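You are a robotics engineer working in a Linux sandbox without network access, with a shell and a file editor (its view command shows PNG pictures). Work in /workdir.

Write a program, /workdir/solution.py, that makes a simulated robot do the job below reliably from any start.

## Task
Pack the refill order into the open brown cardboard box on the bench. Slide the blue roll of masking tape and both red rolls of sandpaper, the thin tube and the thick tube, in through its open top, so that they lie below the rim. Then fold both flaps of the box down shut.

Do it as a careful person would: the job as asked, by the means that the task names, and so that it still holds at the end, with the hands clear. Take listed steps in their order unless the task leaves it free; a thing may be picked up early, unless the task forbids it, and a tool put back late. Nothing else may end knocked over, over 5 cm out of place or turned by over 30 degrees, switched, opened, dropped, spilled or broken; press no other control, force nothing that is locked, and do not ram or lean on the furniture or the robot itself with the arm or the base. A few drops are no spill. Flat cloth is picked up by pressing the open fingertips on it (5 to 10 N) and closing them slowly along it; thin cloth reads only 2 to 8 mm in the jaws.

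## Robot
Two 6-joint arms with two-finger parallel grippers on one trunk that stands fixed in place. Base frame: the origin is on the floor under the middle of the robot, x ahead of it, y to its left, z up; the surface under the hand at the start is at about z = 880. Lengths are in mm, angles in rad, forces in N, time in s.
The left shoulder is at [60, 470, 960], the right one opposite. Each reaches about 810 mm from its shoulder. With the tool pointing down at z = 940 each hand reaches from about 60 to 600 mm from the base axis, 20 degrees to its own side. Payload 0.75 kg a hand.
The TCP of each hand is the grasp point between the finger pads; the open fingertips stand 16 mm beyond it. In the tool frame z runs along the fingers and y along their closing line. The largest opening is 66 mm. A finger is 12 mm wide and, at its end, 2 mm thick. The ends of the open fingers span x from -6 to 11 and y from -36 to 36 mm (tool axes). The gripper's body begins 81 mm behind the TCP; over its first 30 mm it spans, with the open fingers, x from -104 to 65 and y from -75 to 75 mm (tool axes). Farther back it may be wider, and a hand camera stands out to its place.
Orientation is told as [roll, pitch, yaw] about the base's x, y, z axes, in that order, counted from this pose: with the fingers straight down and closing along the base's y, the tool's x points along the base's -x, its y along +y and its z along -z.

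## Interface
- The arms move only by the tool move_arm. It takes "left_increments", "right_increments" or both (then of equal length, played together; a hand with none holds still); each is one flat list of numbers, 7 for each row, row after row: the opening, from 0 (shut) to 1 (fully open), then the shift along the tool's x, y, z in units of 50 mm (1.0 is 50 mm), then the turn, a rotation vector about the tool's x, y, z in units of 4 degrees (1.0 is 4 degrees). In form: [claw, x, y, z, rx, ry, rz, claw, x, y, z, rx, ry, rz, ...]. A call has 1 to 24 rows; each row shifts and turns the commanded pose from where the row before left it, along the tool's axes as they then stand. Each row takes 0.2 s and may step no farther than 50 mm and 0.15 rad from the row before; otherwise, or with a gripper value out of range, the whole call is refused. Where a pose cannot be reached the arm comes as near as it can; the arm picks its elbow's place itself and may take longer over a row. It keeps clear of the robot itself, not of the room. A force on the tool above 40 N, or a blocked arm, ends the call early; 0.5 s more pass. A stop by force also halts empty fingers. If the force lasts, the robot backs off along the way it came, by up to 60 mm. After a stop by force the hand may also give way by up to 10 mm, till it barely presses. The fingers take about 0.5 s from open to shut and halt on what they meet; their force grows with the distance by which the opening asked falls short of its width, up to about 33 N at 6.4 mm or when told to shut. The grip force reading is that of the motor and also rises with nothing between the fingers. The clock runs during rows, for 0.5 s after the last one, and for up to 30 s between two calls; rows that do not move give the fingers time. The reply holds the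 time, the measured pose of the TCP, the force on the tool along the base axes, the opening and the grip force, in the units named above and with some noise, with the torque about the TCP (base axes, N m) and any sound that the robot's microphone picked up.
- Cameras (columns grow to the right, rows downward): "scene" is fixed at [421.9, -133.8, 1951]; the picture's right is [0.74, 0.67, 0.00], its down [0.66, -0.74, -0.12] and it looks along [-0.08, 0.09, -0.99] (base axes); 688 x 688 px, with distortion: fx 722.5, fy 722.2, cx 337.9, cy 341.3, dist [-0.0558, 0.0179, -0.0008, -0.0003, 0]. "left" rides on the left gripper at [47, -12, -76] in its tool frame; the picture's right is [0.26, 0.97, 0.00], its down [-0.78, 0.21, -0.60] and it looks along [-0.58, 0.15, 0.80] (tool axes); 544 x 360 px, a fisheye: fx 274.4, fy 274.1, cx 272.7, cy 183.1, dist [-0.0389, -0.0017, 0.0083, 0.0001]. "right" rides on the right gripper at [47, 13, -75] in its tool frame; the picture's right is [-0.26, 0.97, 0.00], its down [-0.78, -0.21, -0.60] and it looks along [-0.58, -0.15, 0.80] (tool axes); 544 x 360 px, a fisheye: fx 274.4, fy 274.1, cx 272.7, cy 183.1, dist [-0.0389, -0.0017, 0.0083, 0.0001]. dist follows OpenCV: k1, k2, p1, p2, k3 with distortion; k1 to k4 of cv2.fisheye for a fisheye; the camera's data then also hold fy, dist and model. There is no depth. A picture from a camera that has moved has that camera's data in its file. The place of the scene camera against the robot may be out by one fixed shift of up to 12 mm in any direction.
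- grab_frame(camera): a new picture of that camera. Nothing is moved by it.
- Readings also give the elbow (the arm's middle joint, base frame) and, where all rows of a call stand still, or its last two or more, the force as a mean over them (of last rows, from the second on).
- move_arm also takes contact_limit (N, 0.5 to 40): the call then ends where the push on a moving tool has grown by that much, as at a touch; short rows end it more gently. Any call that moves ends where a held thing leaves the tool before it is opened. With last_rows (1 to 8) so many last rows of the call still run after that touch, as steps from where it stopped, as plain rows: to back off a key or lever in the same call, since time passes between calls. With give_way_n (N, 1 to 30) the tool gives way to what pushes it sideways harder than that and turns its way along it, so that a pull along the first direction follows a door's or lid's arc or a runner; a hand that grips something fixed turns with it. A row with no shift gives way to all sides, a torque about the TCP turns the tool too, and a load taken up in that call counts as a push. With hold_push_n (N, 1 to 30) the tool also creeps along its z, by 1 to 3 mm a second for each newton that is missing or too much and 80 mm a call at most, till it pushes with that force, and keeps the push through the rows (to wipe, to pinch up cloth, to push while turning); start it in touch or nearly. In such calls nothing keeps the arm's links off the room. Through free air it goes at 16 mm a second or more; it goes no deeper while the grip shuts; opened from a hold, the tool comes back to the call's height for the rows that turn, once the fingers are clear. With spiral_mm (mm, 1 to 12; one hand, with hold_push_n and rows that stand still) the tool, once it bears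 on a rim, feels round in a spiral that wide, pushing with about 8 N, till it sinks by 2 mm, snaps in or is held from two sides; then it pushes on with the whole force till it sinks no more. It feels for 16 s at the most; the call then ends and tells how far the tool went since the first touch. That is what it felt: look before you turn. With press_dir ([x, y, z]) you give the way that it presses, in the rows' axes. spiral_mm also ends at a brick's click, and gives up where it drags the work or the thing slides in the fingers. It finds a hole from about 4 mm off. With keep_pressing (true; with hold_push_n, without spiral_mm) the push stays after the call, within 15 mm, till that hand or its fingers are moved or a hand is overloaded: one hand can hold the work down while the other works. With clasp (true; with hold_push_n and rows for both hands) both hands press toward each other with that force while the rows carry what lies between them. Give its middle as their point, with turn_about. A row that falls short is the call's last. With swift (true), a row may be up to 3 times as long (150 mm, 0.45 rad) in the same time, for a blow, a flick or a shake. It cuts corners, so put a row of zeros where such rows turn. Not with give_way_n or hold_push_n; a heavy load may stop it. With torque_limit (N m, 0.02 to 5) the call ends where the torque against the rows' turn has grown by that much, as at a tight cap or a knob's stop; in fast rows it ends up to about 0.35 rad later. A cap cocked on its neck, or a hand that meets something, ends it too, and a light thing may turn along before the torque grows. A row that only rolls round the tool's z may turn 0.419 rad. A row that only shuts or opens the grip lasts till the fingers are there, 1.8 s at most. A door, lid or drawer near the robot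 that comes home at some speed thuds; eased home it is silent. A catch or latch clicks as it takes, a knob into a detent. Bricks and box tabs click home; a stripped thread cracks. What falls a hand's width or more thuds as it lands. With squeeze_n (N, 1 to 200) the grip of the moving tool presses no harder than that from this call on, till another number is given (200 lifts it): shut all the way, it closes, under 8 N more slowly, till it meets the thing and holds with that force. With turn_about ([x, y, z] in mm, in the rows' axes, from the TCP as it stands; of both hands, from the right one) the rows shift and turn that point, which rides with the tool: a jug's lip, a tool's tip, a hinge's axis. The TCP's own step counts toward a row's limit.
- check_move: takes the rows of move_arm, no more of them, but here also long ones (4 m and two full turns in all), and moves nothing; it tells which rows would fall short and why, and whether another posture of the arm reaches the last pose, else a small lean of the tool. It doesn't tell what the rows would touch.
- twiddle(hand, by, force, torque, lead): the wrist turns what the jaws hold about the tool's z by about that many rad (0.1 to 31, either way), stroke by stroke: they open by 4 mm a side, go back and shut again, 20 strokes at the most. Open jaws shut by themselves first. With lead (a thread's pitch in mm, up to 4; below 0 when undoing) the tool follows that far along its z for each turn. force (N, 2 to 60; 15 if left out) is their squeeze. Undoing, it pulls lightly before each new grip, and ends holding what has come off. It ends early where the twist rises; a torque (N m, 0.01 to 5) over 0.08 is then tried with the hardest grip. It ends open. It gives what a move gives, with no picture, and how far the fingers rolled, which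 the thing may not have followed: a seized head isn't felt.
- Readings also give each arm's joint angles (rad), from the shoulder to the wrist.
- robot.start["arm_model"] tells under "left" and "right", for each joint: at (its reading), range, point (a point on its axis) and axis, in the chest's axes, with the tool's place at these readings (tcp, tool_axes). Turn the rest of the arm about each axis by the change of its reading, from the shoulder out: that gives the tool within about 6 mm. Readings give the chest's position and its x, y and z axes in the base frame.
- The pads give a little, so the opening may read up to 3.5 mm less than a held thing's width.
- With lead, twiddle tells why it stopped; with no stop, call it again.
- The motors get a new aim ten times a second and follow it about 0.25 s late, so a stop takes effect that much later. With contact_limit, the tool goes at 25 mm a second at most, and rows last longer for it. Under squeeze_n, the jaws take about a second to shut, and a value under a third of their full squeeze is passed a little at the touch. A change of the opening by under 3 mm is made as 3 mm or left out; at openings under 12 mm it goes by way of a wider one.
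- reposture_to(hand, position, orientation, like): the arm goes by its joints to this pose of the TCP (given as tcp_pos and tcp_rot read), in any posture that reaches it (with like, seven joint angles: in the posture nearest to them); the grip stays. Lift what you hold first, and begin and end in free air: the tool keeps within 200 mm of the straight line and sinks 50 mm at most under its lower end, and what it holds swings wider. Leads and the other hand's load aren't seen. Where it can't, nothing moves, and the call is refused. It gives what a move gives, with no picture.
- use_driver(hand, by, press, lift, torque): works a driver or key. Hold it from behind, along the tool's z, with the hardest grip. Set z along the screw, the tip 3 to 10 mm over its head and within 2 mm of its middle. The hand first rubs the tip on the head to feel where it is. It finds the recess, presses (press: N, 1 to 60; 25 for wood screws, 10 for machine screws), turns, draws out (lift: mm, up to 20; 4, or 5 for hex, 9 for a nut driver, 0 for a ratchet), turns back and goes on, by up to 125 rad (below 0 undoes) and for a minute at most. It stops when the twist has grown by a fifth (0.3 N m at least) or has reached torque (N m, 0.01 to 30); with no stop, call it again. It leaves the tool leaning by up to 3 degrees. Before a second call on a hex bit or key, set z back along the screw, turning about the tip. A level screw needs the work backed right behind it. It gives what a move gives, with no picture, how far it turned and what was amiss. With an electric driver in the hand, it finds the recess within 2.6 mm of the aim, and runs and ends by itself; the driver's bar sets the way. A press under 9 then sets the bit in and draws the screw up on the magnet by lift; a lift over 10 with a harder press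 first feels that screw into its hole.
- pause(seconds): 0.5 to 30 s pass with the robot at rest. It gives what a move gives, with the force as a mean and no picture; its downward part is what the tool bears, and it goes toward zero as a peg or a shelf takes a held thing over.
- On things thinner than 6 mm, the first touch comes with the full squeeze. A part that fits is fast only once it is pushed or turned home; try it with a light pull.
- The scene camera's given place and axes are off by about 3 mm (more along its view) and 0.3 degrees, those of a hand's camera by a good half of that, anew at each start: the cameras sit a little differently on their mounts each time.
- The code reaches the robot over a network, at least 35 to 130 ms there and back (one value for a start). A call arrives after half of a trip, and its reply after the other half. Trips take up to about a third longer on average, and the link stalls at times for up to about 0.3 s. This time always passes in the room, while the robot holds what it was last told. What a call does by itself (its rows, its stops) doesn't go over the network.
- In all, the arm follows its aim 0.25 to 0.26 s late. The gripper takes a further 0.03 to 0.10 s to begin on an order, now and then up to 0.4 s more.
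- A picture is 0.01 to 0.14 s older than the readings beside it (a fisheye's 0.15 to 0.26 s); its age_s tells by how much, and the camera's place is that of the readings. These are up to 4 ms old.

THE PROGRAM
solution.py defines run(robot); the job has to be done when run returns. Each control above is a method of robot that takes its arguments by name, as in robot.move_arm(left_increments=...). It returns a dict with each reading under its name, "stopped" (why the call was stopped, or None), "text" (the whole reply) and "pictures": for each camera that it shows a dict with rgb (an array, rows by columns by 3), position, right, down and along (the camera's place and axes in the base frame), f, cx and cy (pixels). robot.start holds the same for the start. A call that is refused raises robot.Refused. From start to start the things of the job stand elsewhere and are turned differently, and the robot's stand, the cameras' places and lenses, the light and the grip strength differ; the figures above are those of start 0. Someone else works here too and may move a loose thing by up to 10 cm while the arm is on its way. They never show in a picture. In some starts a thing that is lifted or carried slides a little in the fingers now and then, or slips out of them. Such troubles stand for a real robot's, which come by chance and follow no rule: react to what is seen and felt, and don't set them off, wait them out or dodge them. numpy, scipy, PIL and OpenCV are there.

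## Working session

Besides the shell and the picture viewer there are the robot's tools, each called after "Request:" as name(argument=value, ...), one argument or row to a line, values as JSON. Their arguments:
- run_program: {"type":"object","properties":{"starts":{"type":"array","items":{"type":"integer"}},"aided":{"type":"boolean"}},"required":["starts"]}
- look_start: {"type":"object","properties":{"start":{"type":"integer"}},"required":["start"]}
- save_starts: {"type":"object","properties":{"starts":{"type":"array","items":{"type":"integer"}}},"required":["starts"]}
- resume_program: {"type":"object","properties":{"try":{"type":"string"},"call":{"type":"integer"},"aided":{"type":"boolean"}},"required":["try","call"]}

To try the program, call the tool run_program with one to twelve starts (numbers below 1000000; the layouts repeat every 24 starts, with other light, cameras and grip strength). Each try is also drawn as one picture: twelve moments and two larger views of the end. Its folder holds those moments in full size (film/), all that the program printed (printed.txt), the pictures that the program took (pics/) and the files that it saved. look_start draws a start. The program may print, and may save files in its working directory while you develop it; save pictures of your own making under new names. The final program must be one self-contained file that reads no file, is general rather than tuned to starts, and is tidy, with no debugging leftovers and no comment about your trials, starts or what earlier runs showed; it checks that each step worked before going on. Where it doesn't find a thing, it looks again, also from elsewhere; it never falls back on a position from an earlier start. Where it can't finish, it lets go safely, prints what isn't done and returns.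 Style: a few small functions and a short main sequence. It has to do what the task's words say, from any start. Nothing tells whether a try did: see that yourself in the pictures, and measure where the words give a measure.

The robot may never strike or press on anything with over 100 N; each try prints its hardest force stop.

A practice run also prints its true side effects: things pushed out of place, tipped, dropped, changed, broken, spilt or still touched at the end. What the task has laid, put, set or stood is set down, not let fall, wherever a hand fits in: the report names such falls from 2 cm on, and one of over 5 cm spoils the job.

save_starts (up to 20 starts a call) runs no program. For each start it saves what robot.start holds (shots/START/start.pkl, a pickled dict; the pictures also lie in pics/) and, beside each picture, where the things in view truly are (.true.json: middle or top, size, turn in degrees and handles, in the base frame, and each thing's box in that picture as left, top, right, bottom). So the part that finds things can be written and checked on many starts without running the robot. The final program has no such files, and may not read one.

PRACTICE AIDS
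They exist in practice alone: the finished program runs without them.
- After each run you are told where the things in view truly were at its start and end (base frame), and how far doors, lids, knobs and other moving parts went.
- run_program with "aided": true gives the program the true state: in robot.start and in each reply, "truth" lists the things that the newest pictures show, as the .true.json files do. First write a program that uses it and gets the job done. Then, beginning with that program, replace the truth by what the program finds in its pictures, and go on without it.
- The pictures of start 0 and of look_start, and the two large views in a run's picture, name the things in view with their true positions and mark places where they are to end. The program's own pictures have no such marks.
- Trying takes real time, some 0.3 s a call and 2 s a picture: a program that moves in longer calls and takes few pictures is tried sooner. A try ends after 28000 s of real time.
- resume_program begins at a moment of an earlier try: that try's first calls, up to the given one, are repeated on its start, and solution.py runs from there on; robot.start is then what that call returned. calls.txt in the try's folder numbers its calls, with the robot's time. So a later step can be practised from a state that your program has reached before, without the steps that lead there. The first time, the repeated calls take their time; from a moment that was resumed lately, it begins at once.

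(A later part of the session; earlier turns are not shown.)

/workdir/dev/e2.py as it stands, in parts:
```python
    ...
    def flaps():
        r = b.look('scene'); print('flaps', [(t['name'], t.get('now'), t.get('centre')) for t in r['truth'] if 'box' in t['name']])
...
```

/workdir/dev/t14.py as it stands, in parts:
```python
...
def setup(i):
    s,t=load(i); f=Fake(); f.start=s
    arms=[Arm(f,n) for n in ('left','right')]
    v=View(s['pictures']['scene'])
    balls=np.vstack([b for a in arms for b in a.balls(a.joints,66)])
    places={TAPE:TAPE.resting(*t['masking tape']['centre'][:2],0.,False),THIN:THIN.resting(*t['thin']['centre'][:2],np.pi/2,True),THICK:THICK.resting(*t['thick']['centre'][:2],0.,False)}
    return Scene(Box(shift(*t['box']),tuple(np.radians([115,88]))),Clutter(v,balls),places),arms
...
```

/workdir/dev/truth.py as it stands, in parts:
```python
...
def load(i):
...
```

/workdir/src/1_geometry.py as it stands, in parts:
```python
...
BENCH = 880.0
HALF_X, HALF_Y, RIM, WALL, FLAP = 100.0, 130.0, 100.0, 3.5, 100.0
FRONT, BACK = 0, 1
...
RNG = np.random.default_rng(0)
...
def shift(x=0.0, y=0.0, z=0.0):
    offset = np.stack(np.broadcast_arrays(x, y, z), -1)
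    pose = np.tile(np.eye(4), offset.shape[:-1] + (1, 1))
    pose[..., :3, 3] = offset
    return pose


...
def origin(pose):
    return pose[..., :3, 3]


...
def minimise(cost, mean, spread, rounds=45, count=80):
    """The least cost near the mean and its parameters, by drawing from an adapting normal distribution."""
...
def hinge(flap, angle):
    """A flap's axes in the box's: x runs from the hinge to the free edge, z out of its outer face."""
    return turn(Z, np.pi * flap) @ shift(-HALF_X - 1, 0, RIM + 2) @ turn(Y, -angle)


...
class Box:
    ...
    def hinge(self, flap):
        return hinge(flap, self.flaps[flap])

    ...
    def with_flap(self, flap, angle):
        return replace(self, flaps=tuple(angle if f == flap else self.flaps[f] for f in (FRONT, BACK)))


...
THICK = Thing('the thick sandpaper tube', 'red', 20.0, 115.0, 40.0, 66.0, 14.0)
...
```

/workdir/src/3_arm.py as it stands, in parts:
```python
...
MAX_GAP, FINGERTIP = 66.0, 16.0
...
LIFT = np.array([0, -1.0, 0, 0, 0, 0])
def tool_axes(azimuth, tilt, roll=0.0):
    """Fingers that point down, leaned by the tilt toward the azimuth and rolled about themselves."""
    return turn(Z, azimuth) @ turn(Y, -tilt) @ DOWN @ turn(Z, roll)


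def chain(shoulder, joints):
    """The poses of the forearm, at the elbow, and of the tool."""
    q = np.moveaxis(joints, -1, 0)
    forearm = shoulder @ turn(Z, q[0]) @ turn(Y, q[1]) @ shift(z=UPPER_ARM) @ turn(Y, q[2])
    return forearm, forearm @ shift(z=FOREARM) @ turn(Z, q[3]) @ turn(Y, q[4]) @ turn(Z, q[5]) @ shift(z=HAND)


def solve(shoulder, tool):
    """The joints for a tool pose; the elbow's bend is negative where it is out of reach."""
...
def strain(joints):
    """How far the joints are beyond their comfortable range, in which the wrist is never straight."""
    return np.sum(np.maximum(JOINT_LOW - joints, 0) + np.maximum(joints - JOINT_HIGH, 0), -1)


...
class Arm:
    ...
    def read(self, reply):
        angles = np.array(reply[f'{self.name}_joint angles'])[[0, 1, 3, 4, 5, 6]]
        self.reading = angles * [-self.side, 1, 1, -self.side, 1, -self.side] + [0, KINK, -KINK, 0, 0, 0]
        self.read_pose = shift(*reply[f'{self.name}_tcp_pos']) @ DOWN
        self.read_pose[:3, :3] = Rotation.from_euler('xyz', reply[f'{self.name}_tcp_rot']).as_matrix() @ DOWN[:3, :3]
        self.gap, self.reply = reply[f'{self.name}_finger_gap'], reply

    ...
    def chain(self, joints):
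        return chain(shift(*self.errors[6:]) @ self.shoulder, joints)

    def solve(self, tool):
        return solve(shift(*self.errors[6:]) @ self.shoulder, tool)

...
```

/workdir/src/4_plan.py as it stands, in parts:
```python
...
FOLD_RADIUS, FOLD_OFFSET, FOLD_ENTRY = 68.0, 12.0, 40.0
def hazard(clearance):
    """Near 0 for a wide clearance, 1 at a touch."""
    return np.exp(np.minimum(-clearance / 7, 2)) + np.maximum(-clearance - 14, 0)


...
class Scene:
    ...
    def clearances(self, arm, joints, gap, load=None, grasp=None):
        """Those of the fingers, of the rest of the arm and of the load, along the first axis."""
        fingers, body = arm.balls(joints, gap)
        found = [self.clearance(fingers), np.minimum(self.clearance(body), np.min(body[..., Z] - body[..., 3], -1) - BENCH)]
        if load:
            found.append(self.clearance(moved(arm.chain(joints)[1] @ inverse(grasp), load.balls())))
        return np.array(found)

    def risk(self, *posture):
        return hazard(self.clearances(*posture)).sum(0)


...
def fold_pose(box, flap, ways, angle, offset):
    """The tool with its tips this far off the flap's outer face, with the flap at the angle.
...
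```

```bash
cd /workdir && cat src/4_plan.py
```

```text
# ------------------------------------------------------------------ planning

STANDOFFS = (110.0, 55.0)
PLAY = 12.0
BRUSH = 8.0
RELEASE_HEIGHT = 4.0
FOLD_RADIUS, FOLD_OFFSET, FOLD_ENTRY = 68.0, 12.0, 40.0


def hazard(clearance):
    """Near 0 for a wide clearance, 1 at a touch."""
    return np.exp(np.minimum(-clearance / 7, 2)) + np.maximum(-clearance - 14, 0)


@dataclass
class Scene:
    """What is known to be on the bench: the box, the clutter and the poses of the things not held."""
    box: Box
    clutter: Clutter
    places: dict

    def clearance(self, balls):
        """The least distance of the spheres from anything but the bench; packed things may be brushed."""
        points = balls[..., :3]
        distances = [self.box.distance(points), self.clutter.distance(points)]
        distances += [thing.distance(pose, points) + BRUSH * self.is_packed(thing) for thing, pose in self.places.items()]
        return np.min(np.minimum.reduce(distances) - balls[..., 3], -1)

    def is_packed(self, thing):
        if thing not in self.places:
            return False
        pose = inverse(self.box.pose) @ self.places[thing]
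        x, y, z = origin(pose)
        return abs(x) < HALF_X and abs(y) < HALF_Y and z + thing.extent(pose, np.eye(3)[Z]) < RIM

    def without(self, thing):
        return replace(self, places={other: pose for other, pose in self.places.items() if other is not thing})

    def clearances(self, arm, joints, gap, load=None, grasp=None):
        """Those of the fingers, of the rest of the arm and of the load, along the first axis."""
        fingers, body = arm.balls(joints, gap)
        found = [self.clearance(fingers), np.minimum(self.clearance(body), np.min(body[..., Z] - body[..., 3], -1) - BENCH)]
        if load:
            found.append(self.clearance(moved(arm.chain(joints)[1] @ inverse(grasp), load.balls())))
        return np.array(found)

    def risk(self, *posture):
        return hazard(self.clearances(*posture)).sum(0)


def grasp_pose(thing, tilt, along):
    """The tool in the thing's axes: on a ring's wall from above, or across a tube, off its middle."""
    tip = FINGERTIP * np.cos(tilt) + 7 * np.abs(np.sin(tilt))
    if thing.is_ring:
        wall = shift(thing.radius - thing.width / 2, 0, tip + 2 - thing.height / 2)
        return wall @ tool_axes(np.copysign(np.pi / 2, along), tilt)
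    return shift(-np.maximum(tip - thing.radius, 0), 0, along) @ turn(Y, np.pi / 2 - tilt)


def dip(arm, joints, gap, floor):
    """How far the fingers reach below a floor."""
    fingers, _ = arm.balls(joints, gap)
    return np.maximum(floor - np.min(fingers[..., Z] - fingers[..., 3], -1), 0)


def pick_options(scene, arm, thing, grasps, spins=24):
    """The poses that look like the thing's own, and what each of the grasps costs with each of them."""
    place = scene.places[thing]
    sweep = 0.5 if is_lying(place) and not thing.is_ring else np.pi
    sources = place @ turn(Z, np.linspace(-sweep, sweep, spins, endpoint=False))[:, None] @ turn(X, [0, np.pi])
    sources = sources.reshape(-1, 4, 4)
    tools = sources @ grasps[..., None, :, :]
    approach = np.array([arm.solve(tools @ shift(z=-back)) for back in (0, 25, *STANDOFFS)])
    costs = 5 + 30 * (strain(approach).max(0) + np.maximum(tools[..., Z, Z], 0))
    able = costs < 8
    approach, grasps = approach[:, able], np.broadcast_to(grasps[..., None, :, :], tools.shape)[able]
    lifted = approach[0] + LIFT * np.array([0.07, 0.16, 0.25])[:, None, None]
    risks = np.vstack([scene.risk(arm, approach, thing.opening),
                       scene.without(thing).risk(arm, lifted, thing.width, thing, grasps)])
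    costs[able] += risks.max(0) + 0.2 * risks.mean(0) + 0.1 * dip(arm, approach[0], thing.opening, BENCH) - 5
    return sources, costs


class Transfer:
    """An arm's ways to bring a thing into the box.

    A way has six numbers: x, y, yaw and roll of the thing on the box's floor, and the grasp's tilt and place.
    """
    LIMITS = np.array([65, 90, np.pi, 0.6, 0.9, 42])
    SPREAD = np.array([8, 8, 0.25, 0.15, 0.12, 12])

    def __init__(self, scene, arm, thing):
        self.scene, self.arm, self.thing = scene.without(thing), arm, thing
        self.pick_costs = np.zeros((11, 4))
        if arm.load is not thing:
            tilt, along = np.mgrid[-1:1:11j, -1:1:4j] * self.LIMITS[4:, None, None]
            self.pick_costs = np.minimum(pick_options(scene, arm, thing, grasp_pose(thing, tilt, along))[1].min(-1), 5)
            self.pick_costs += 0.08 * tilt ** 2 + 0.05 * (along / 42) ** 2

    def poses(self, ways):
        """The thing's pose just above the floor, and the grasp."""
        x, y, yaw, roll, tilt, along = np.moveaxis(ways, -1, 0)
        flat = self.thing.resting(x, y, yaw, not self.thing.is_ring, WALL + RELEASE_HEIGHT)
        grasp = self.arm.grasp if self.arm.load is self.thing else grasp_pose(self.thing, tilt, along)
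        return self.scene.box.pose @ flat @ turn(Z, roll * (not self.thing.is_ring)), grasp

    def rough_cost(self, ways):
        target, grasp = self.poses(ways)
        cells = (ways[:, 4:] / self.LIMITS[4:] + 1) / 2 * (np.array(self.pick_costs.shape) - 1)
        beyond = np.maximum(np.abs(ways) / self.LIMITS - 1, 0) @ [5, 5, 0, 5, 5, 5]
        return (30 * strain(self.arm.solve(target @ grasp)) + beyond
                + ndimage.map_coordinates(self.pick_costs, cells.T, order=1, mode='nearest'))

    def cost(self, ways):
        target, grasp = self.poses(ways)
        joints, gap = self.arm.solve(target @ grasp), self.thing.width + PLAY
        risks = self.scene.risk(self.arm, joints + LIFT * np.array([0, 0.05, 0.13])[:, None, None], gap, self.thing, grasp)
        return self.rough_cost(ways) + risks.max(0) + 0.2 * risks.mean(0) + 0.03 * dip(self.arm, joints, gap, BENCH + WALL)

    def crowding(self, ways, earlier, earlier_ways):
        """The risk that the thing or the fingers meet the thing of an earlier transfer."""
        target, grasp = self.poses(ways)
        balls = np.concatenate([moved(target, self.thing.balls()),
                                moved(target @ grasp, finger_balls(self.thing.width + PLAY))], -2)
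        gaps = earlier.thing.distance(earlier.poses(earlier_ways)[0], balls[..., :3]) - balls[..., 3]
        return hazard(gaps.min(-1) + BRUSH)

    def fair_ways(self, count):
        ways = RNG.uniform(-self.LIMITS, self.LIMITS, (40000, 6))
        ways = ways[np.argsort(np.maximum(self.rough_cost(ways), 1), kind='stable')[:3000]]
        return ways[np.argsort(self.cost(ways))[:count]]


def layout_cost(transfers, ways):
    """The cost of doing the transfers in turn, given an array of ways for each."""
    alone = sum(transfer.cost(way.reshape(-1, 6)).reshape(way.shape[:-1]) for transfer, way in zip(transfers, ways))
    return alone + sum(transfers[j].crowding(ways[j], transfers[i], ways[i]) for i, j in combinations(range(len(ways)), 2))


def plan_layout(transfers, known, fresh):
    """A way for each transfer, such that all leave room for each other; tried from the known and from fresh ways."""
    starts = [[known[t.thing] for t in transfers]] if all(t.thing in known for t in transfers) else []
    if fresh:
        fair = [transfer.fair_ways(60) for transfer in transfers]
        costs = layout_cost(transfers, [ways[index] for ways, index in zip(fair, np.ix_(*[range(60)] * len(fair)))])
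        for _ in range(fresh):
            choice = np.unravel_index(np.argmin(costs), costs.shape)
            starts.append([ways[index] for ways, index in zip(fair, choice)])
            costs = costs + sum(np.ix_(*[0.5 * (length(ways[:, :2] - way[:2]) < 25) for ways, way in zip(fair, starts[-1])]))

    def cost(parameters):
        return layout_cost(transfers, np.split(parameters, len(transfers), 1))

    spread = np.tile(Transfer.SPREAD, len(transfers))
    tries = [minimise(cost, np.concatenate(start), spread, 25) for start in starts]
    _, best = minimise(cost, min(tries, key=lambda result: result[0])[1], spread / 3)
    return {transfer.thing: way for transfer, way in zip(transfers, np.split(best, len(transfers)))}


def fold_pose(box, flap, ways, angle, offset):
    """The tool with its tips this far off the flap's outer face, with the flap at the angle.

    A way has five numbers: the place along the hinge, and the tool's azimuth, roll and first and last tilt.
    """
    along, azimuth, roll, first, last = np.moveaxis(ways, -1, 0)
    tip = origin(box.pose @ hinge(flap, angle) @ shift(FOLD_RADIUS, along, offset))
    tilt = last + (first - last) * angle / max(box.flaps[flap], np.pi / 2)
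    return shift(*np.moveaxis(tip, -1, 0)) @ tool_axes(azimuth, tilt, roll) @ shift(z=-FINGERTIP)


def plan_fold(scene, arm, flap):
    """The cost of the best way for the arm to fold the flap shut, and that way."""
    box = scene.box

    def cost(ways):
        entry = arm.solve(fold_pose(box, flap, ways, box.flaps[flap], FOLD_ENTRY))
        risks = list(scene.risk(arm, entry + LIFT * np.array([0, 0.06, 0.12])[:, None, None], 0))
        strains = [strain(entry)]
        for angle in np.linspace(box.flaps[flap], 0, 6):
            joints = arm.solve(fold_pose(box, flap, ways, angle, FOLD_OFFSET))
            fingers, body = replace(scene, box=box.with_flap(flap, angle)).clearances(arm, joints, 0)
            risks.append(0.5 * hazard(fingers) + hazard(body - 15))
            strains.append(strain(joints))
        awkward = hazard(HALF_Y - 25 - np.abs(ways[:, 0])) + 0.03 * np.sum(ways[:, 2:] ** 2, 1)
        return np.max(risks, 0) + 0.5 * np.mean(risks, 0) + 30 * np.max(strains, 0) + awkward

    ways = RNG.uniform([-100, -np.pi, -1.6, 0, 0], [100, np.pi, 1.6, 1.3, 1.3], (2000, 5))
    tries = [minimise(cost, way, [15, 0.2, 0.3, 0.15, 0.15], 20, 40) for way in ways[np.argsort(cost(ways))[:2]]]
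    return min(tries, key=lambda result: result[0])


def plan_path(scene, arm, goal):
    """Joints to go through: up by the shoulder as far as it takes, across, and down to the goal."""
    lifts = np.array(np.meshgrid(*[[0, 0.08, 0.16, 0.26, 0.4, 0.55]] * 2)).reshape(2, -1, 1)
    up, over = arm.joints + LIFT * lifts[0], goal + LIFT * lifts[1]
    crossing = up + (over - up) * np.linspace(0, 1, 25)[:, None, None]
    clearance = scene.clearances(arm, crossing, arm.gap, arm.load, arm.grasp).min((0, 1))
    best = np.argmin(np.exp(-clearance / 12) + 0.25 * lifts.sum((0, 2)) + strain(up) + strain(over))
    return np.array([up[best], over[best], goal])


def viewpoint(scene, arm, target, swing, roll):
    """Joints from which the hand's camera looks at the target as steeply as it can, from above the flaps."""
    x, y, _ = target - origin(arm.shoulder)
    tilt, back = np.mgrid[0.35:1.0:14j, 240:340:6j].reshape(2, -1)
    tools = shift(*target) @ tool_axes(np.arctan2(y, x) - swing * arm.side, tilt, -roll * arm.side) @ shift(50, 0, -back)
    joints = arm.solve(tools)
    clearance = np.minimum(scene.clearances(arm, joints, arm.gap, arm.load, arm.grasp).min(0),
                           tools[:, Z, 3] - FINGERTIP - BENCH - RIM - FLAP)
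    return joints[np.argmin(30 * strain(joints - [0, 0, 0.1, 0, 0, 0]) + hazard(clearance - 25) + tilt + back / 400)]
```

```bash
cd /workdir && cat dev/t14.py dev/truth.py dev/e3.py dev/t15.py; cat shots/0/pics/*scene.true.json | head -c 3000
```

```text
import sys,time,pickle,glob
exec(''.join(open(f'src/{f}.py').read() for f in ('1_geometry','2_vision','3_arm','4_plan'))); exec(open('dev/truth.py').read())
np.set_printoptions(suppress=True,linewidth=200)
class Fake:
    def reposture_to(s,**k): return s.start
def setup(i):
    s,t=load(i); f=Fake(); f.start=s
    arms=[Arm(f,n) for n in ('left','right')]
    v=View(s['pictures']['scene'])
    balls=np.vstack([b for a in arms for b in a.balls(a.joints,66)])
    places={TAPE:TAPE.resting(*t['masking tape']['centre'][:2],0.,False),THIN:THIN.resting(*t['thin']['centre'][:2],np.pi/2,True),THICK:THICK.resting(*t['thick']['centre'][:2],0.,False)}
    return Scene(Box(shift(*t['box']),tuple(np.radians([115,88]))),Clutter(v,balls),places),arms
if __name__=='__main__':
  for i in map(int,sys.argv[1:]):
    sc,arms=setup(i); known={}
    print(i,origin(sc.box.pose)[:2])
    for k,th in enumerate(THINGS):
        t0=time.time()
        tr=[Transfer(sc,arms[int(t is not TAPE)],t) for t in THINGS[k:]]
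        known=plan_layout(tr,known,5); a=tr[0].arm
        target,g=tr[0].poses(known[th])
        S,C=pick_options(sc,a,th,g,72); src=S[np.argmin(C)]
        q0,q1=a.solve(src@g),a.solve(target@g)
        c0=np.min([sc.clearances(a,a.solve(src@g@shift(z=-b)),th.opening) for b in (0,30,55,110)],0)
        c1=np.min([replace(sc,places={}).clearances(a,q1+LIFT*l,th.width+PLAY,th,g) for l in np.linspace(0,.2,12)],0)
        c2=replace(sc,box=Box(shift(z=-500),(0.,0.))).without(th).clearances(a,q1,th.width+PLAY,th,g).min()
        w=known[th]
        print('  ',th.name[4:9],'%.2f'%layout_cost(tr,[known[t.thing][None] for t in tr])[0],'pick',c0.round(),'place',c1.round(),'%.0f'%c2,'at',w[:2].round(),np.degrees(w[2:5]).round(),w[5].round(),'q0',q0.round(1),'%.1fs'%(time.time()-t0),flush=True)
        sc.places[th]=shift(z=-4)@target
    for f in (FRONT,BACK):
        for a in arms:
            t0=time.time(); c,w=plan_fold(sc,a,f); print('   fold',f,a.name[0],'%.2f'%c,w[0].round(),np.degrees(w[1:]).round(),'%.1fs'%(time.time()-t0))
        sc.box=sc.box.with_flap(f,0.)
import json
def load(i):
    s=pickle.load(open(f'/workdir/shots/{i}/start.pkl','rb')); th={}
    for c in ['scene','left','right']:
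        for t in json.load(open(f'/workdir/shots/{i}/pics/000_{c}.true.json'))['things']:
            n=t['name']
            if n=='sanding sleeve': n=['thin','thick'][int(t['size'][0])//33]
            th.setdefault(n,t)
    f=th['packing box front flap']['pivot']
    th['box']=np.array([f[0]+101,f[1],880.])
    return s,th
import pickle
def look_pose(arm, box, swing, tilt, roll, distance=260):
    target = origin(box.pose) + [0, 0, 70]
    x, y, _ = target - origin(arm.shoulder)
    tilts = tilt + np.linspace(0, 0.6, 20)
    poses = shift(*target) @ tool_axes(np.arctan2(y, x) - swing * arm.side, tilts, -roll * arm.side) @ shift(z=-distance)
    q = arm.solve(poses)
    return q[np.argmin(strain(q - [0, 0, 0.12, 0, 0, 0]))]

def run(robot):
    log = []
    arms = [Arm(robot, n) for n in ('left', 'right')]
    def go(a, q, **k):
        a.go(q, **k)
        q = np.atleast_2d(q)[-1]
        print(a.name, 'err', (origin(a.pose) - origin(a.chain(q)[1])).round(1), 'dq', np.degrees(a.joints - q).round(1), 'lag', np.degrees(a.reading - a.command).round(1), 'F', a.reply[a.name + '_ft_force'], a.reply['time'], 'reach' in a.reply['text'])
    park = np.array([0, -0.2, 1.45, 0, 1.85, 0])
    for a in arms: go(a, park)
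    r = robot.grab_frame(camera='scene'); log.append(('scene', r))
    c = [t for t in robot.start['truth'] if t['name'] == 'packing box'][0]['centre']
    box = Box(shift(c[0], c[1], BENCH), tuple(np.radians([115, 88])))
    for a in arms:
        for swing, tilt, roll in [(0, .5, 0), (.6, .6, 1.2), (-.6, .6, -1.2), (0.9, 0.5, 0), (0, .8, 0)]:
            go(a, look_pose(a, box, swing, tilt, roll))
            v = a.look(); log.append((a.name, a.reply, v.picture))
        q = a.solve(shift(c[0], c[1], 925) @ tool_axes(a.joints[0], .75))
        print('strain', strain(q))
        go(a, q + LIFT * .3)
        v = a.look(); log.append((a.name, a.reply, v.picture))
        for k in range(3): go(a, q + LIFT * .25, pace=20)
        for k in range(3): go(a, q + LIFT * .15, pace=20)
        v = a.look(); log.append((a.name, a.reply, v.picture))
        go(a, q + LIFT * .3)
        go(a, park)
        before = a.reading
        t = a.reply['time']
        r = robot.reposture_to(hand=a.name, position=a.reply[a.name + '_tcp_pos'], orientation=a.reply[a.name + '_tcp_rot'], like=a.reply[a.name + '_joint angles'])
        a.command = solve(a.shoulder, a.read_pose); a.read(r)
        print('reposture', r['time'] - t, np.degrees(a.reading - before).round(2), [l for l in r['text'].split('\n') if not l.startswith(('left_', 'right_', 'chest'))])
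        go(a, park + [0, .2, -.2, 0, 0, 0]); go(a, park)
    pickle.dump((c, log), open('log.pkl', 'wb'))
exec(open('dev/t14.py').read().split("if __name__")[0])
def cma(f,m,sd,it=70,n=120):
    C=np.diag(sd**2.); best=(1e9,m)
    for k in range(it):
        X=RNG.multivariate_normal(m,C,n); c=f(X); o=np.argsort(c)[:n//4]
        if c[o[0]]<best[0]: best=(c[o[0]],X[o[0]])
        w=np.log(len(o)+.5)-np.log(np.arange(1,len(o)+1)); w/=w.sum()
        D=X[o]-m; step=w@D
        C=0.75*C+0.25*((D.T*w)@D)+0.1*np.outer(step,step); m=m+step
    return best
for i in map(int,sys.argv[2:]):
    sc,arms=setup(i); sc.places={}
    H=float(sys.argv[1])
    A=[arms[0],arms[1],arms[1]]
    def parts(X,verbose=False):
        T=[];cost=0
        for k,th in enumerate(THINGS):
            p=X[:,6*k:6*k+6]
            g=grasp_pose(th,p[:,4],np.clip(p[:,5],-42,42)); t=shift(z=H)@spot_pose(sc,th,p[:,:4])
            c=place_cost(sc,A[k],th,t,g)+30*strain(A[k].solve(t@g))+0.05*np.maximum(np.abs(p[:,5])-42,0)+np.maximum(np.abs(p[:,4])-.85,0)*5+np.maximum(np.abs(p[:,:2])-[60,80],0).sum(1)*.2
            cost=cost+c; T.append((th,t,g))
            if verbose:
                q=A[k].solve(t@g)[0]
                print('   ',p[0,:2].round(),np.degrees(p[0,2:5]).round(),p[0,5].round(),np.min([sc.clearances(A[k],q+LIFT*l,th.width+PLAY,th,g[0]) for l in np.linspace(0,.2,12)],0).round(),'dip %.0f'%dip(A[k],q,th.width+PLAY,883.5))
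        for a,b in combinations(range(3),2):
            th,t,g=T[b]
            balls=np.concatenate([moved(t,th.balls()),moved(t@g,finger_balls(th.width+PLAY))],-2)
            d=np.min(T[a][0].distance(T[a][1],balls[...,:3])-balls[...,3],-1)
            cost=cost+hazard(d+BRUSH)
            if verbose: print('    pair',a,b,d.round(),end='')
        return cost
    res=[]
    for tx in (-30,30):
      for psi in (0.9,1.6):
       for o in (-1,1):
        for yaw in ((0.8,40),(2.3,-40)):
         if psi==1.6 and yaw[1]<0: continue
         m=np.array([tx,55,-1.57-tx/60,0,.1,yaw[1], 10+o*28,-25,psi,0,.6,0, 10-o*28,-25,psi,0,.6,0.])
         res.append(cma(parts,m,np.array([5,5,.4,.1,.2,5]+[12,12,.2,.2,.1,15]*2),it=45,n=80))
    res.sort(key=lambda r:r[0])
    print(i,origin(sc.box.pose)[:2],[round(r[0],2) for r in res])
    for r in res[:2]: parts(r[1][None],True); print()
{"time_s": 0.0, "things": [{"name": "sanding sleeve", "centre": [440.0, -247.0, 893.0], "size": [26.0, 26.0, 115.0], "yaw": 0.0, "tilt": 90, "foot_top_z": [880.0, 906.0], "box": [260, 470, 327, 543]}, {"name": "packing box inside", "top": [470.0, 20.0, 884.0], "size": [240.0, 180.0], "yaw": -90.0}, {"name": "sanding sleeve", "centre": [546.0, -224.0, 937.0], "size": [40.0, 40.0, 115.0], "yaw": -3.0, "tilt": 0, "foot_top_z": [880.0, 995.0], "box": [345, 528, 377, 571]}, {"name": "masking tape", "centre": [424.0, 251.0, 892.0], "size": [112.0, 112.0, 25.0], "yaw": -93.0, "tilt": 0, "foot_top_z": [880.0, 905.0], "box": [467, 209, 546, 285]}, {"name": "packing box front flap", "centre": [348.0, 20.0, 1028.0], "handles": [[330.0, 20.0, 1065.0]], "moves": "turns", "axis": [0.0, -1.0, 0.0], "pivot": [369.0, 20.0, 982.0], "now": 115.0, "shut_open": [0.0, 200.0], "box": [306, 220, 443, 398]}, {"name": "packing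 box back flap", "centre": [569.0, 20.0, 1032.0], "handles": [[568.0, 20.0, 1073.0]], "moves": "turns", "axis": [0.0, 1.0, 0.0], "pivot": [571.0, 20.0, 982.0], "now": 88.0, "shut_open": [0.0, 200.0], "box": [433, 345, 579, 506]}, {"name": "grimy cabinet lock", "centre": [359.0, 540.0, 890.0], "size": [60.0, 49.0, 20.0], "yaw": -88.0, "tilt": 0, "foot_top_z": [880.0, 900.0], "box": [565, 62, 613, 111]}, {"name": "ultrasonic bath start button", "centre": [477.0, 510.0, 916.0], "handles": [[472.0, 510.0, 916.0]], "moves": "slides", "axis": [1.0, 0.0, 0.0], "now": -0.0, "shut_open": [0.0, 4.0], "box": [636, 134, 652, 150]}, {"name": "grimy cabinet lock", "centre": [429.0, 540.0, 890.0], "size": [60.0, 49.0, 20.0], "yaw": -90.0, "tilt": 0, "foot_top_z": [880.0, 900.0], "box": [599, 90, 649, 139]}, {"name": "packing box", "centre": [470.0, 20.0, 930.0], "size": [260.0, 200.0, 100.0], "yaw": -90.0, "tilt": 0, "foot_top_z": [880.0, 980.0], "box": [319, 259, 555, 499]}, {"name": "tarnished brass finger plate", "centre": [355.0, 740.0, 886.0], "size": [160.0, 50.0, 12.0], "yaw": -94.0, "tilt": 0, "foot_top_z": [880.0, 892.0], "box": [617, -14, 687, 45]}, {"name": "polisher mop", "centre": [595.0, 731.0, 1050.0], "moves": "turns", "axis": [0.0, -1.0, 0.0], "pivot": [595.0, 730.0, 1050.0], "now": -0.0, "shut_open": [0.0, 360.0]}]}
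```

View /workdir/start0/pics/000_scene.png

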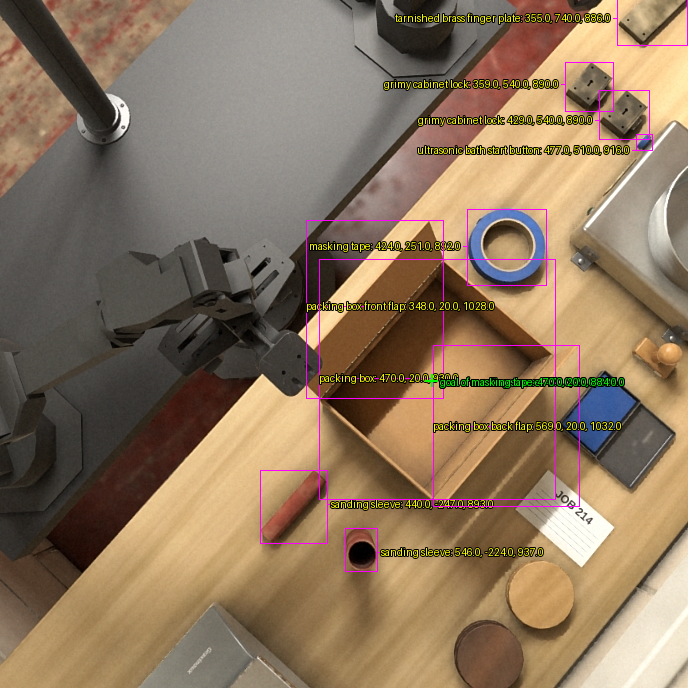

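```bash
cd /workdir && python - <<'EOF'
import re
p='src/4_plan.py'; s=open(p).read()
a=s.index('def fold_pose'); b=s.index('def viewpoint')
s=s[:a]+'''def fold_pose(box, flap, ways, angle, share=0.0):
    """The tool with its tips at the flap's outer face, with the flap at the angle, or a share of the entry off it.

    A way has six numbers: the place along the hinge, the entry's distance from the flap, and the tool's
    azimuth, roll and first and last tilt.
    """
    along, entry, azimuth, roll, first, last = np.moveaxis(ways, -1, 0)
    tip = origin(box.pose @ hinge(flap, angle) @ shift(FOLD_RADIUS, along, 1.5 + share * entry))
    tilt = last + (first - last) * angle / max(box.flaps[flap], np.pi / 2)
    return shift(*np.moveaxis(tip, -1, 0)) @ tool_axes(azimuth, tilt, roll) @ shift(z=-FINGERTIP)


def plan_fold(scene, arm, flap):
    """The cost of the best way for the arm to fold the flap shut, and that way."""
    box = scene.box

    def cost(ways):
        entry = arm.solve(fold_pose(box, flap, ways, box.flaps[flap], 1.0))
        risks = list(scene.risk(arm, entry + LIFT * np.array([0, 0.05, 0.1])[:, None, None], 0))
        strains = [strain(entry)]
        for angle in np.linspace(box.flaps[flap], 0, 6):
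            joints = arm.solve(fold_pose(box, flap, ways, angle))
            fingers, body = replace(scene, box=box.with_flap(flap, angle)).clearances(arm, joints, 0)
            risks.append(hazard(body - 10) - np.minimum(fingers, 0) * (0.01 if angle else 0.1))
            strains.append(strain(joints - SPARE_BEND))
        awkward = hazard(HALF_Y - 15 - np.abs(ways[:, 0])) + 0.03 * np.sum(ways[:, 3:] ** 2, 1) + ways[:, 1] / 400
        return np.max(risks, 0) + np.mean(risks, 0) + 30 * np.max(strains, 0) + awkward

    ways = RNG.uniform([-100, 30, -np.pi, -1.6, 0, 0], [100, 70, np.pi, 1.6, 1.3, 1.3], (3000, 6))
    tries = [minimise(cost, way, [15, 8, 0.2, 0.3, 0.15, 0.15], 25, 40) for way in ways[np.argsort(cost(ways))[:3]]]
    return min(tries, key=lambda result: result[0])


def plan_path(scene, arm, goal):
    """Joints to go through: up by the shoulder as far as it takes, across, and down to the goal."""
    lifts = np.array(np.meshgrid(*[[0, 0.08, 0.16, 0.26, 0.4, 0.55]] * 2)).reshape(2, -1, 1)
    up, over = arm.joints + LIFT * lifts[0], goal + LIFT * lifts[1]
    crossing = up + (over - up) * np.linspace(0, 1, 25)[:, None, None]
    clearance = np.minimum(scene.clearances(arm, crossing, arm.gap, arm.load, arm.grasp).min(0),
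                           arm.chain(crossing)[1][..., Z, 3] - FINGERTIP - BENCH - THICK.height).min(0)
    best = np.argmin(np.exp(-clearance / 15) + 0.15 * lifts.sum((0, 2)) + strain(up) + strain(over))
    return np.array([up[best], over[best], goal])


'''+s[b:]
s=s.replace("FOLD_RADIUS, FOLD_OFFSET, FOLD_ENTRY = 68.0, 12.0, 40.0","FOLD_RADIUS = 68.0\nSPARE_BEND = np.array([0, 0, 0.1, 0, 0, 0])")
s=s.replace("strain(joints - [0, 0, 0.1, 0, 0, 0])","strain(joints - SPARE_BEND)")
open(p,'w').write(s)
EOF
cat > dev/t16.py <<'EOF'
exec(open('dev/t14.py').read().split("if __name__")[0])
for i in map(int,sys.argv[1:]):
    sc,arms=setup(i); sc.places={}
    print(i,origin(sc.box.pose)[:2])
    for f in (FRONT,BACK):
        for a in arms:
            t0=time.time(); c,w=plan_fold(sc,a,f); b=sc.box
            e=a.solve(fold_pose(b,f,w,b.flaps[f],1.))
            ce=np.min([sc.clearances(a,e+LIFT*l,0) for l in np.linspace(0,.3,16)],0)
            ca=np.array([replace(sc,box=b.with_flap(f,an)).clearances(a,a.solve(fold_pose(b,f,w,an)),0) for an in np.linspace(b.flaps[f],0,6)])
            print('   fold',f,a.name[0],'%.2f'%c,w[:2].round(),np.degrees(w[2:]).round(),'entry',ce.round(),'arc',ca[:,0].round(),ca[:,1].min().round(),e.round(1),'%.1fs'%(time.time()-t0))
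        sc.box=sc.box.with_flap(f,0.)
EOF
export OMP_NUM_THREADS=1; python dev/t16.py 0 1 2 5 9 > /tmp/a.txt & python dev/t16.py 7 8 10 11 12 > /tmp/b.txt; wait; cat /tmp/a.txt /tmp/b.txt
python - <<'EOF'
import pickle,numpy as np
for i in range(24):
    s=pickle.load(open(f'/workdir/shots/{i}/start.pkl','rb')); print(i,s['left_tcp_pos'],s['right_tcp_pos'],end=' | ' if i%2==0 else '\n')
EOF
```

```text
0 [470.  20.]
   fold 0 l 0.17 [59. 43.] [-1. -2. 47.  5.] entry [26. 82.] arc [-2. -2. -1. -0.  0. -0.] 42.0 [-1.4  0.4  1.5  0.9  1.2 -1.6] 1.3s
   fold 0 r 0.17 [-75.  42.] [ 4.  3. 47.  7.] entry [25. 81.] arc [-2. -2. -1. -0.  0. -0.] 47.0 [ 1.4  0.4  1.4 -0.8  1.2  1.6] 1.3s
   fold 1 l 0.32 [-86.  54.] [-82.  19.  64.  12.] entry [19. 32.] arc [-6. -6. -7. -3. -2. -1.] 40.0 [-0.3  1.1  0.4 -1.   1.3  1.6] 1.2s
   fold 1 r 0.39 [87. 44.] [86.  0. 72. 53.] entry [16. 38.] arc [ -3.  -9.  -5. -10.  -4.  -1.] 40.0 [ 0.4  1.1  0.3  1.2  1.2 -1.3] 1.2s
1 [470. 120.]
   fold 0 l 0.16 [61. 40.] [-0. -1. 47.  5.] entry [25. 81.] arc [-2. -2. -1. -0.  0.  0.] 41.0 [-1.3  0.   1.8  0.9  1.1 -1.6] 1.2s
   fold 0 r 0.27 [-79.  35.] [30. 87. 57. 26.] entry [18. 67.] arc [-4. -2. -1. -0. -0. -0.] 46.0 [ 1.4  0.5  1.4 -1.1  0.8  2.9] 1.2s
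   fold 1 l 0.28 [-87.  48.] [-84.  -1.  51.  -5.] entry [17. 35.] arc [-3. -7. -3. -3. -1.  0.] 40.0 [-0.2  1.   0.3 -0.8  1.5  1.2] 1.2s
   fold 1 r 0.46 [91. 54.] [76. -1. 88. 52.] entry [16. 32.] arc [ -8.  -8. -10.  -5.  -7.  -1.] 44.0 [ 0.5  1.2  0.3  1.5  0.8 -1.5] 1.2s
2 [470.  70.]
   fold 0 l 0.16 [60. 42.] [ 1. -1. 47.  5.] entry [26. 81.] arc [-3. -2. -1. -0.  0. -0.] 42.0 [-1.3  0.2  1.6  0.9  1.2 -1.6] 1.2s
   fold 0 r 0.24 [-83.  40.] [ 24. -67.  29.  14.] entry [21. 55.] arc [-4. -5. -2. -1. -0. -0.] 48.0 [ 1.2  0.5  1.1 -0.4  1.2 -0.3] 1.2s
   fold 1 l 0.28 [-89.  43.] [-87.   1.  57.   2.] entry [17. 40.] arc [-3. -7. -4. -3. -1.  0.] 42.0 [-0.2  1.   0.3 -0.9  1.4  1.3] 1.2s
   fold 1 r 0.41 [92. 46.] [82.  1. 77. 53.] entry [17. 41.] arc [-4. -6. -6. -7. -4. -1.] 45.0 [ 0.4  1.2  0.3  1.3  1.  -1.3] 1.2s
5 [520.  20.]
   fold 0 l 0.17 [81. 41.] [-12.  -9.  49.   7.] entry [25. 78.] arc [-2. -2. -1. -0.  0. -0.] 46.0 [-1.2  0.2  1.6  0.9  0.9 -1.6] 1.2s
   fold 0 r 0.23 [-80.  40.] [ 10. -77.  50.  16.] entry [24. 75.] arc [-3. -1. -1. -0.  0. -0.] 58.0 [ 1.2  0.4  1.5 -0.9  1.   0.1] 1.2s
   fold 1 l 0.46 [-93.  59.] [-70.  -0.  73.  53.] entry [16. 29.] arc [-9. -8. -9. -5. -7. -1.] 40.0 [-0.3  1.1  0.4 -1.2  1.   1.3] 1.2s
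   fold 1 r 0.47 [92. 62.] [69. -0. 80. 53.] entry [16. 28.] arc [-9. -6. -9. -6. -8. -1.] 44.0 [ 0.3  1.2  0.3  1.3  0.9 -1.4] 1.1s
9 [520.  20.]
   fold 0 l 0.18 [78. 40.] [-17. -12.  49.   7.] entry [25. 73.] arc [-3. -2. -1. -1.  0. -0.] 46.0 [-1.2  0.2  1.7  0.9  0.8 -1.6] 1.2s
   fold 0 r 0.23 [-77.  41.] [22. 70. 33. 14.] entry [22. 62.] arc [-4. -4. -2. -1.  0. -0.] 52.0 [ 1.1  0.4  1.3 -0.4  1.   2.1] 1.2s
   fold 1 l 0.46 [-90.  60.] [-71.  -1.  72.  53.] entry [16. 26.] arc [-10.  -8.  -9.  -6.  -6.  -1.] 42.0 [-0.3  1.1  0.3 -1.1  1.   1.2] 1.2s
   fold 1 r 0.47 [90. 58.] [72. -1. 84. 52.] entry [15. 32.] arc [-9. -7. -9. -6. -8. -1.] 43.0 [ 0.3  1.2  0.3  1.4  0.9 -1.5] 1.2s
7 [470.  70.]
   fold 0 l 0.16 [59. 42.] [-1. -0. 47.  5.] entry [26. 81.] arc [-3. -2. -1. -0.  0.  0.] 41.0 [-1.3  0.2  1.7  0.9  1.2 -1.6] 1.2s
   fold 0 r 0.24 [-81.  42.] [24. 72. 33. 15.] entry [23. 62.] arc [-4. -4. -2. -1.  0. -0.] 50.0 [ 1.3  0.5  1.2 -0.5  1.1  2.2] 1.2s
   fold 1 l 0.28 [-89.  45.] [-89.  -8.  63.   4.] entry [18. 42.] arc [-4. -6. -5. -3. -2.  0.] 41.0 [-0.2  1.1  0.3 -1.   1.4  1.2] 1.2s
   fold 1 r 0.43 [90. 62.] [ 72. -88.  70.  27.] entry [19. 35.] arc [-6. -6. -6. -3. -1. -0.] 43.0 [ 0.5  1.1  0.4  1.   0.9 -2.7] 1.2s
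8 [470.  70.]
   fold 0 l 0.16 [58. 42.] [-1. -1. 47.  5.] entry [26. 81.] arc [-2. -2. -1. -0.  0.  0.] 41.0 [-1.3  0.2  1.7  0.9  1.2 -1.6] 1.2s
   fold 0 r 0.24 [-78.  41.] [24. 73. 33. 16.] entry [23. 62.] arc [-4. -4. -2. -1.  0. -0.] 51.0 [ 1.3  0.5  1.2 -0.5  1.1  2.2] 1.2s
   fold 1 l 0.29 [-88.  44.] [-87.   1.  60.   1.] entry [17. 38.] arc [-3. -7. -4. -3. -1.  0.] 41.0 [-0.2  1.   0.4 -1.   1.4  1.3] 1.2s
   fold 1 r -0.45 [  87. -275.] [  36. -105.   46.   27.] entry [ 91. 152.] arc [-5. -6. -5. -5. -2. -1.] 46.0 [ 1.3  0.3  1.5 -0.7  0.8 -0.8] 1.2s
10 [470. -30.]
   fold 0 l 0.18 [80. 41.] [-13.  -5.  49.   7.] entry [24. 76.] arc [-3. -2. -1. -1.  0. -0.] 47.0 [-1.4  0.3  1.5  0.9  1.1 -1.6] 1.2s
   fold 0 r 0.16 [-50.  43.] [-1. -2. 47.  5.] entry [26. 82.] arc [-2. -2. -1. -0.  0.  0.] 41.0 [ 1.4  0.4  1.5 -0.9  1.3  1.6] 1.2s
   fold 1 l 0.40 [-90.  45.] [-85.   0.  73.  53.] entry [18. 25.] arc [-3. -8. -5. -9. -4. -1.] 42.0 [-0.4  1.1  0.3 -1.2  1.2  1.3] 1.2s
   fold 1 r 0.31 [87. 51.] [ 79. -13.  57.   9.] entry [19. 32.] arc [-5. -7. -7. -3. -2. -0.] 41.0 [ 0.3  1.   0.4  0.9  1.3 -1.3] 1.2s
11 [520.  20.]
   fold 0 l 0.17 [81. 41.] [-12.  -9.  49.   7.] entry [25. 78.] arc [-2. -2. -1. -0.  0. -0.] 46.0 [-1.2  0.2  1.6  0.9  0.9 -1.6] 1.2s
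   fold 0 r 0.23 [-80.  40.] [ 10. -77.  50.  16.] entry [24. 75.] arc [-3. -1. -1. -0.  0. -0.] 58.0 [ 1.2  0.4  1.5 -0.9  1.   0.1] 1.2s
   fold 1 l 0.46 [-90.  62.] [-71.   1.  74.  53.] entry [17. 26.] arc [-11.  -8.  -9.  -5.  -7.  -1.] 42.0 [-0.3  1.2  0.3 -1.2  1.   1.3] 1.2s
   fold 1 r 0.47 [92. 62.] [69. -0. 80. 53.] entry [16. 28.] arc [-9. -6. -9. -6. -8. -1.] 44.0 [ 0.3  1.2  0.3  1.3  0.9 -1.4] 1.2s
12 [470. -30.]
   fold 0 l 0.18 [81. 42.] [-15.  -9.  50.   7.] entry [25. 76.] arc [-2. -2. -1. -1.  0. -0.] 46.0 [-1.4  0.3  1.5  0.9  1.  -1.7] 1.2s
   fold 0 r 0.16 [-48.  43.] [-1. -1. 47.  5.] entry [26. 82.] arc [-2. -2. -1. -0.  0.  0.] 42.0 [ 1.4  0.4  1.4 -0.9  1.3  1.6] 1.2s
   fold 1 l 0.40 [-87.  49.] [-83.   0.  71.  53.] entry [17. 32.] arc [ -4.  -7.  -5. -10.  -4.  -1.] 40.0 [-0.4  1.1  0.4 -1.2  1.1  1.3] 1.2s
   fold 1 r 0.31 [87. 51.] [ 78. -13.  55.  11.] entry [19. 32.] arc [-6. -6. -7. -3. -2. -1.] 40.0 [ 0.3  1.   0.3  0.8  1.3 -1.3] 1.2s
0 [300.1, 470.1, 1175.0] [264.2, -119.8, 1180.3] | 1 [292.0, 201.5, 1181.1] [300.5, -469.6, 1158.5]
2 [263.3, 122.8, 1180.4] [271.7, -102.4, 1179.4] | 3 [268.4, 110.3, 1180.0] [300.5, -470.4, 1158.2]
4 [299.6, 189.7, 1180.4] [300.4, -470.5, 1158.7] | 5 [300.5, 470.2, 1174.5] [251.9, -143.2, 1180.5]
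6 [300.2, 469.9, 1175.0] [265.2, -117.9, 1180.0] | 7 [254.8, 138.9, 1180.3] [271.8, -101.5, 1178.6]
8 [301.9, 185.5, 1180.7] [300.7, -469.9, 1158.3] | 9 [300.5, 469.9, 1157.9] [300.3, -469.7, 1157.9]
10 [300.6, 469.8, 1176.5] [292.3, -199.5, 1180.6] | 11 [270.1, 107.0, 1180.4] [300.5, -470.3, 1158.2]
12 [300.6, 469.9, 1177.4] [260.1, -128.2, 1180.1] | 13 [300.5, 469.8, 1157.7] [255.9, -137.5, 1180.7]
14 [252.6, 142.4, 1180.0] [300.7, -470.3, 1157.9] | 15 [270.7, 106.1, 1179.7] [300.8, -470.1, 1158.2]
16 [261.4, 126.6, 1180.0] [263.9, -120.6, 1180.0] | 17 [258.1, 132.9, 1179.8] [300.7, -470.4, 1158.1]
18 [253.5, 142.2, 1180.3] [300.5, -470.4, 1158.3] | 19 [300.3, 470.8, 1158.6] [300.7, -470.1, 1158.3]
20 [300.6, 469.5, 1178.7] [256.1, -136.5, 1180.2] | 21 [298.4, 191.9, 1180.6] [300.4, -470.3, 1158.3]
22 [256.0, 138.3, 1179.9] [300.6, -470.4, 1158.2] | 23 [299.3, 190.9, 1180.6] [300.7, -470.1, 1158.5]
```

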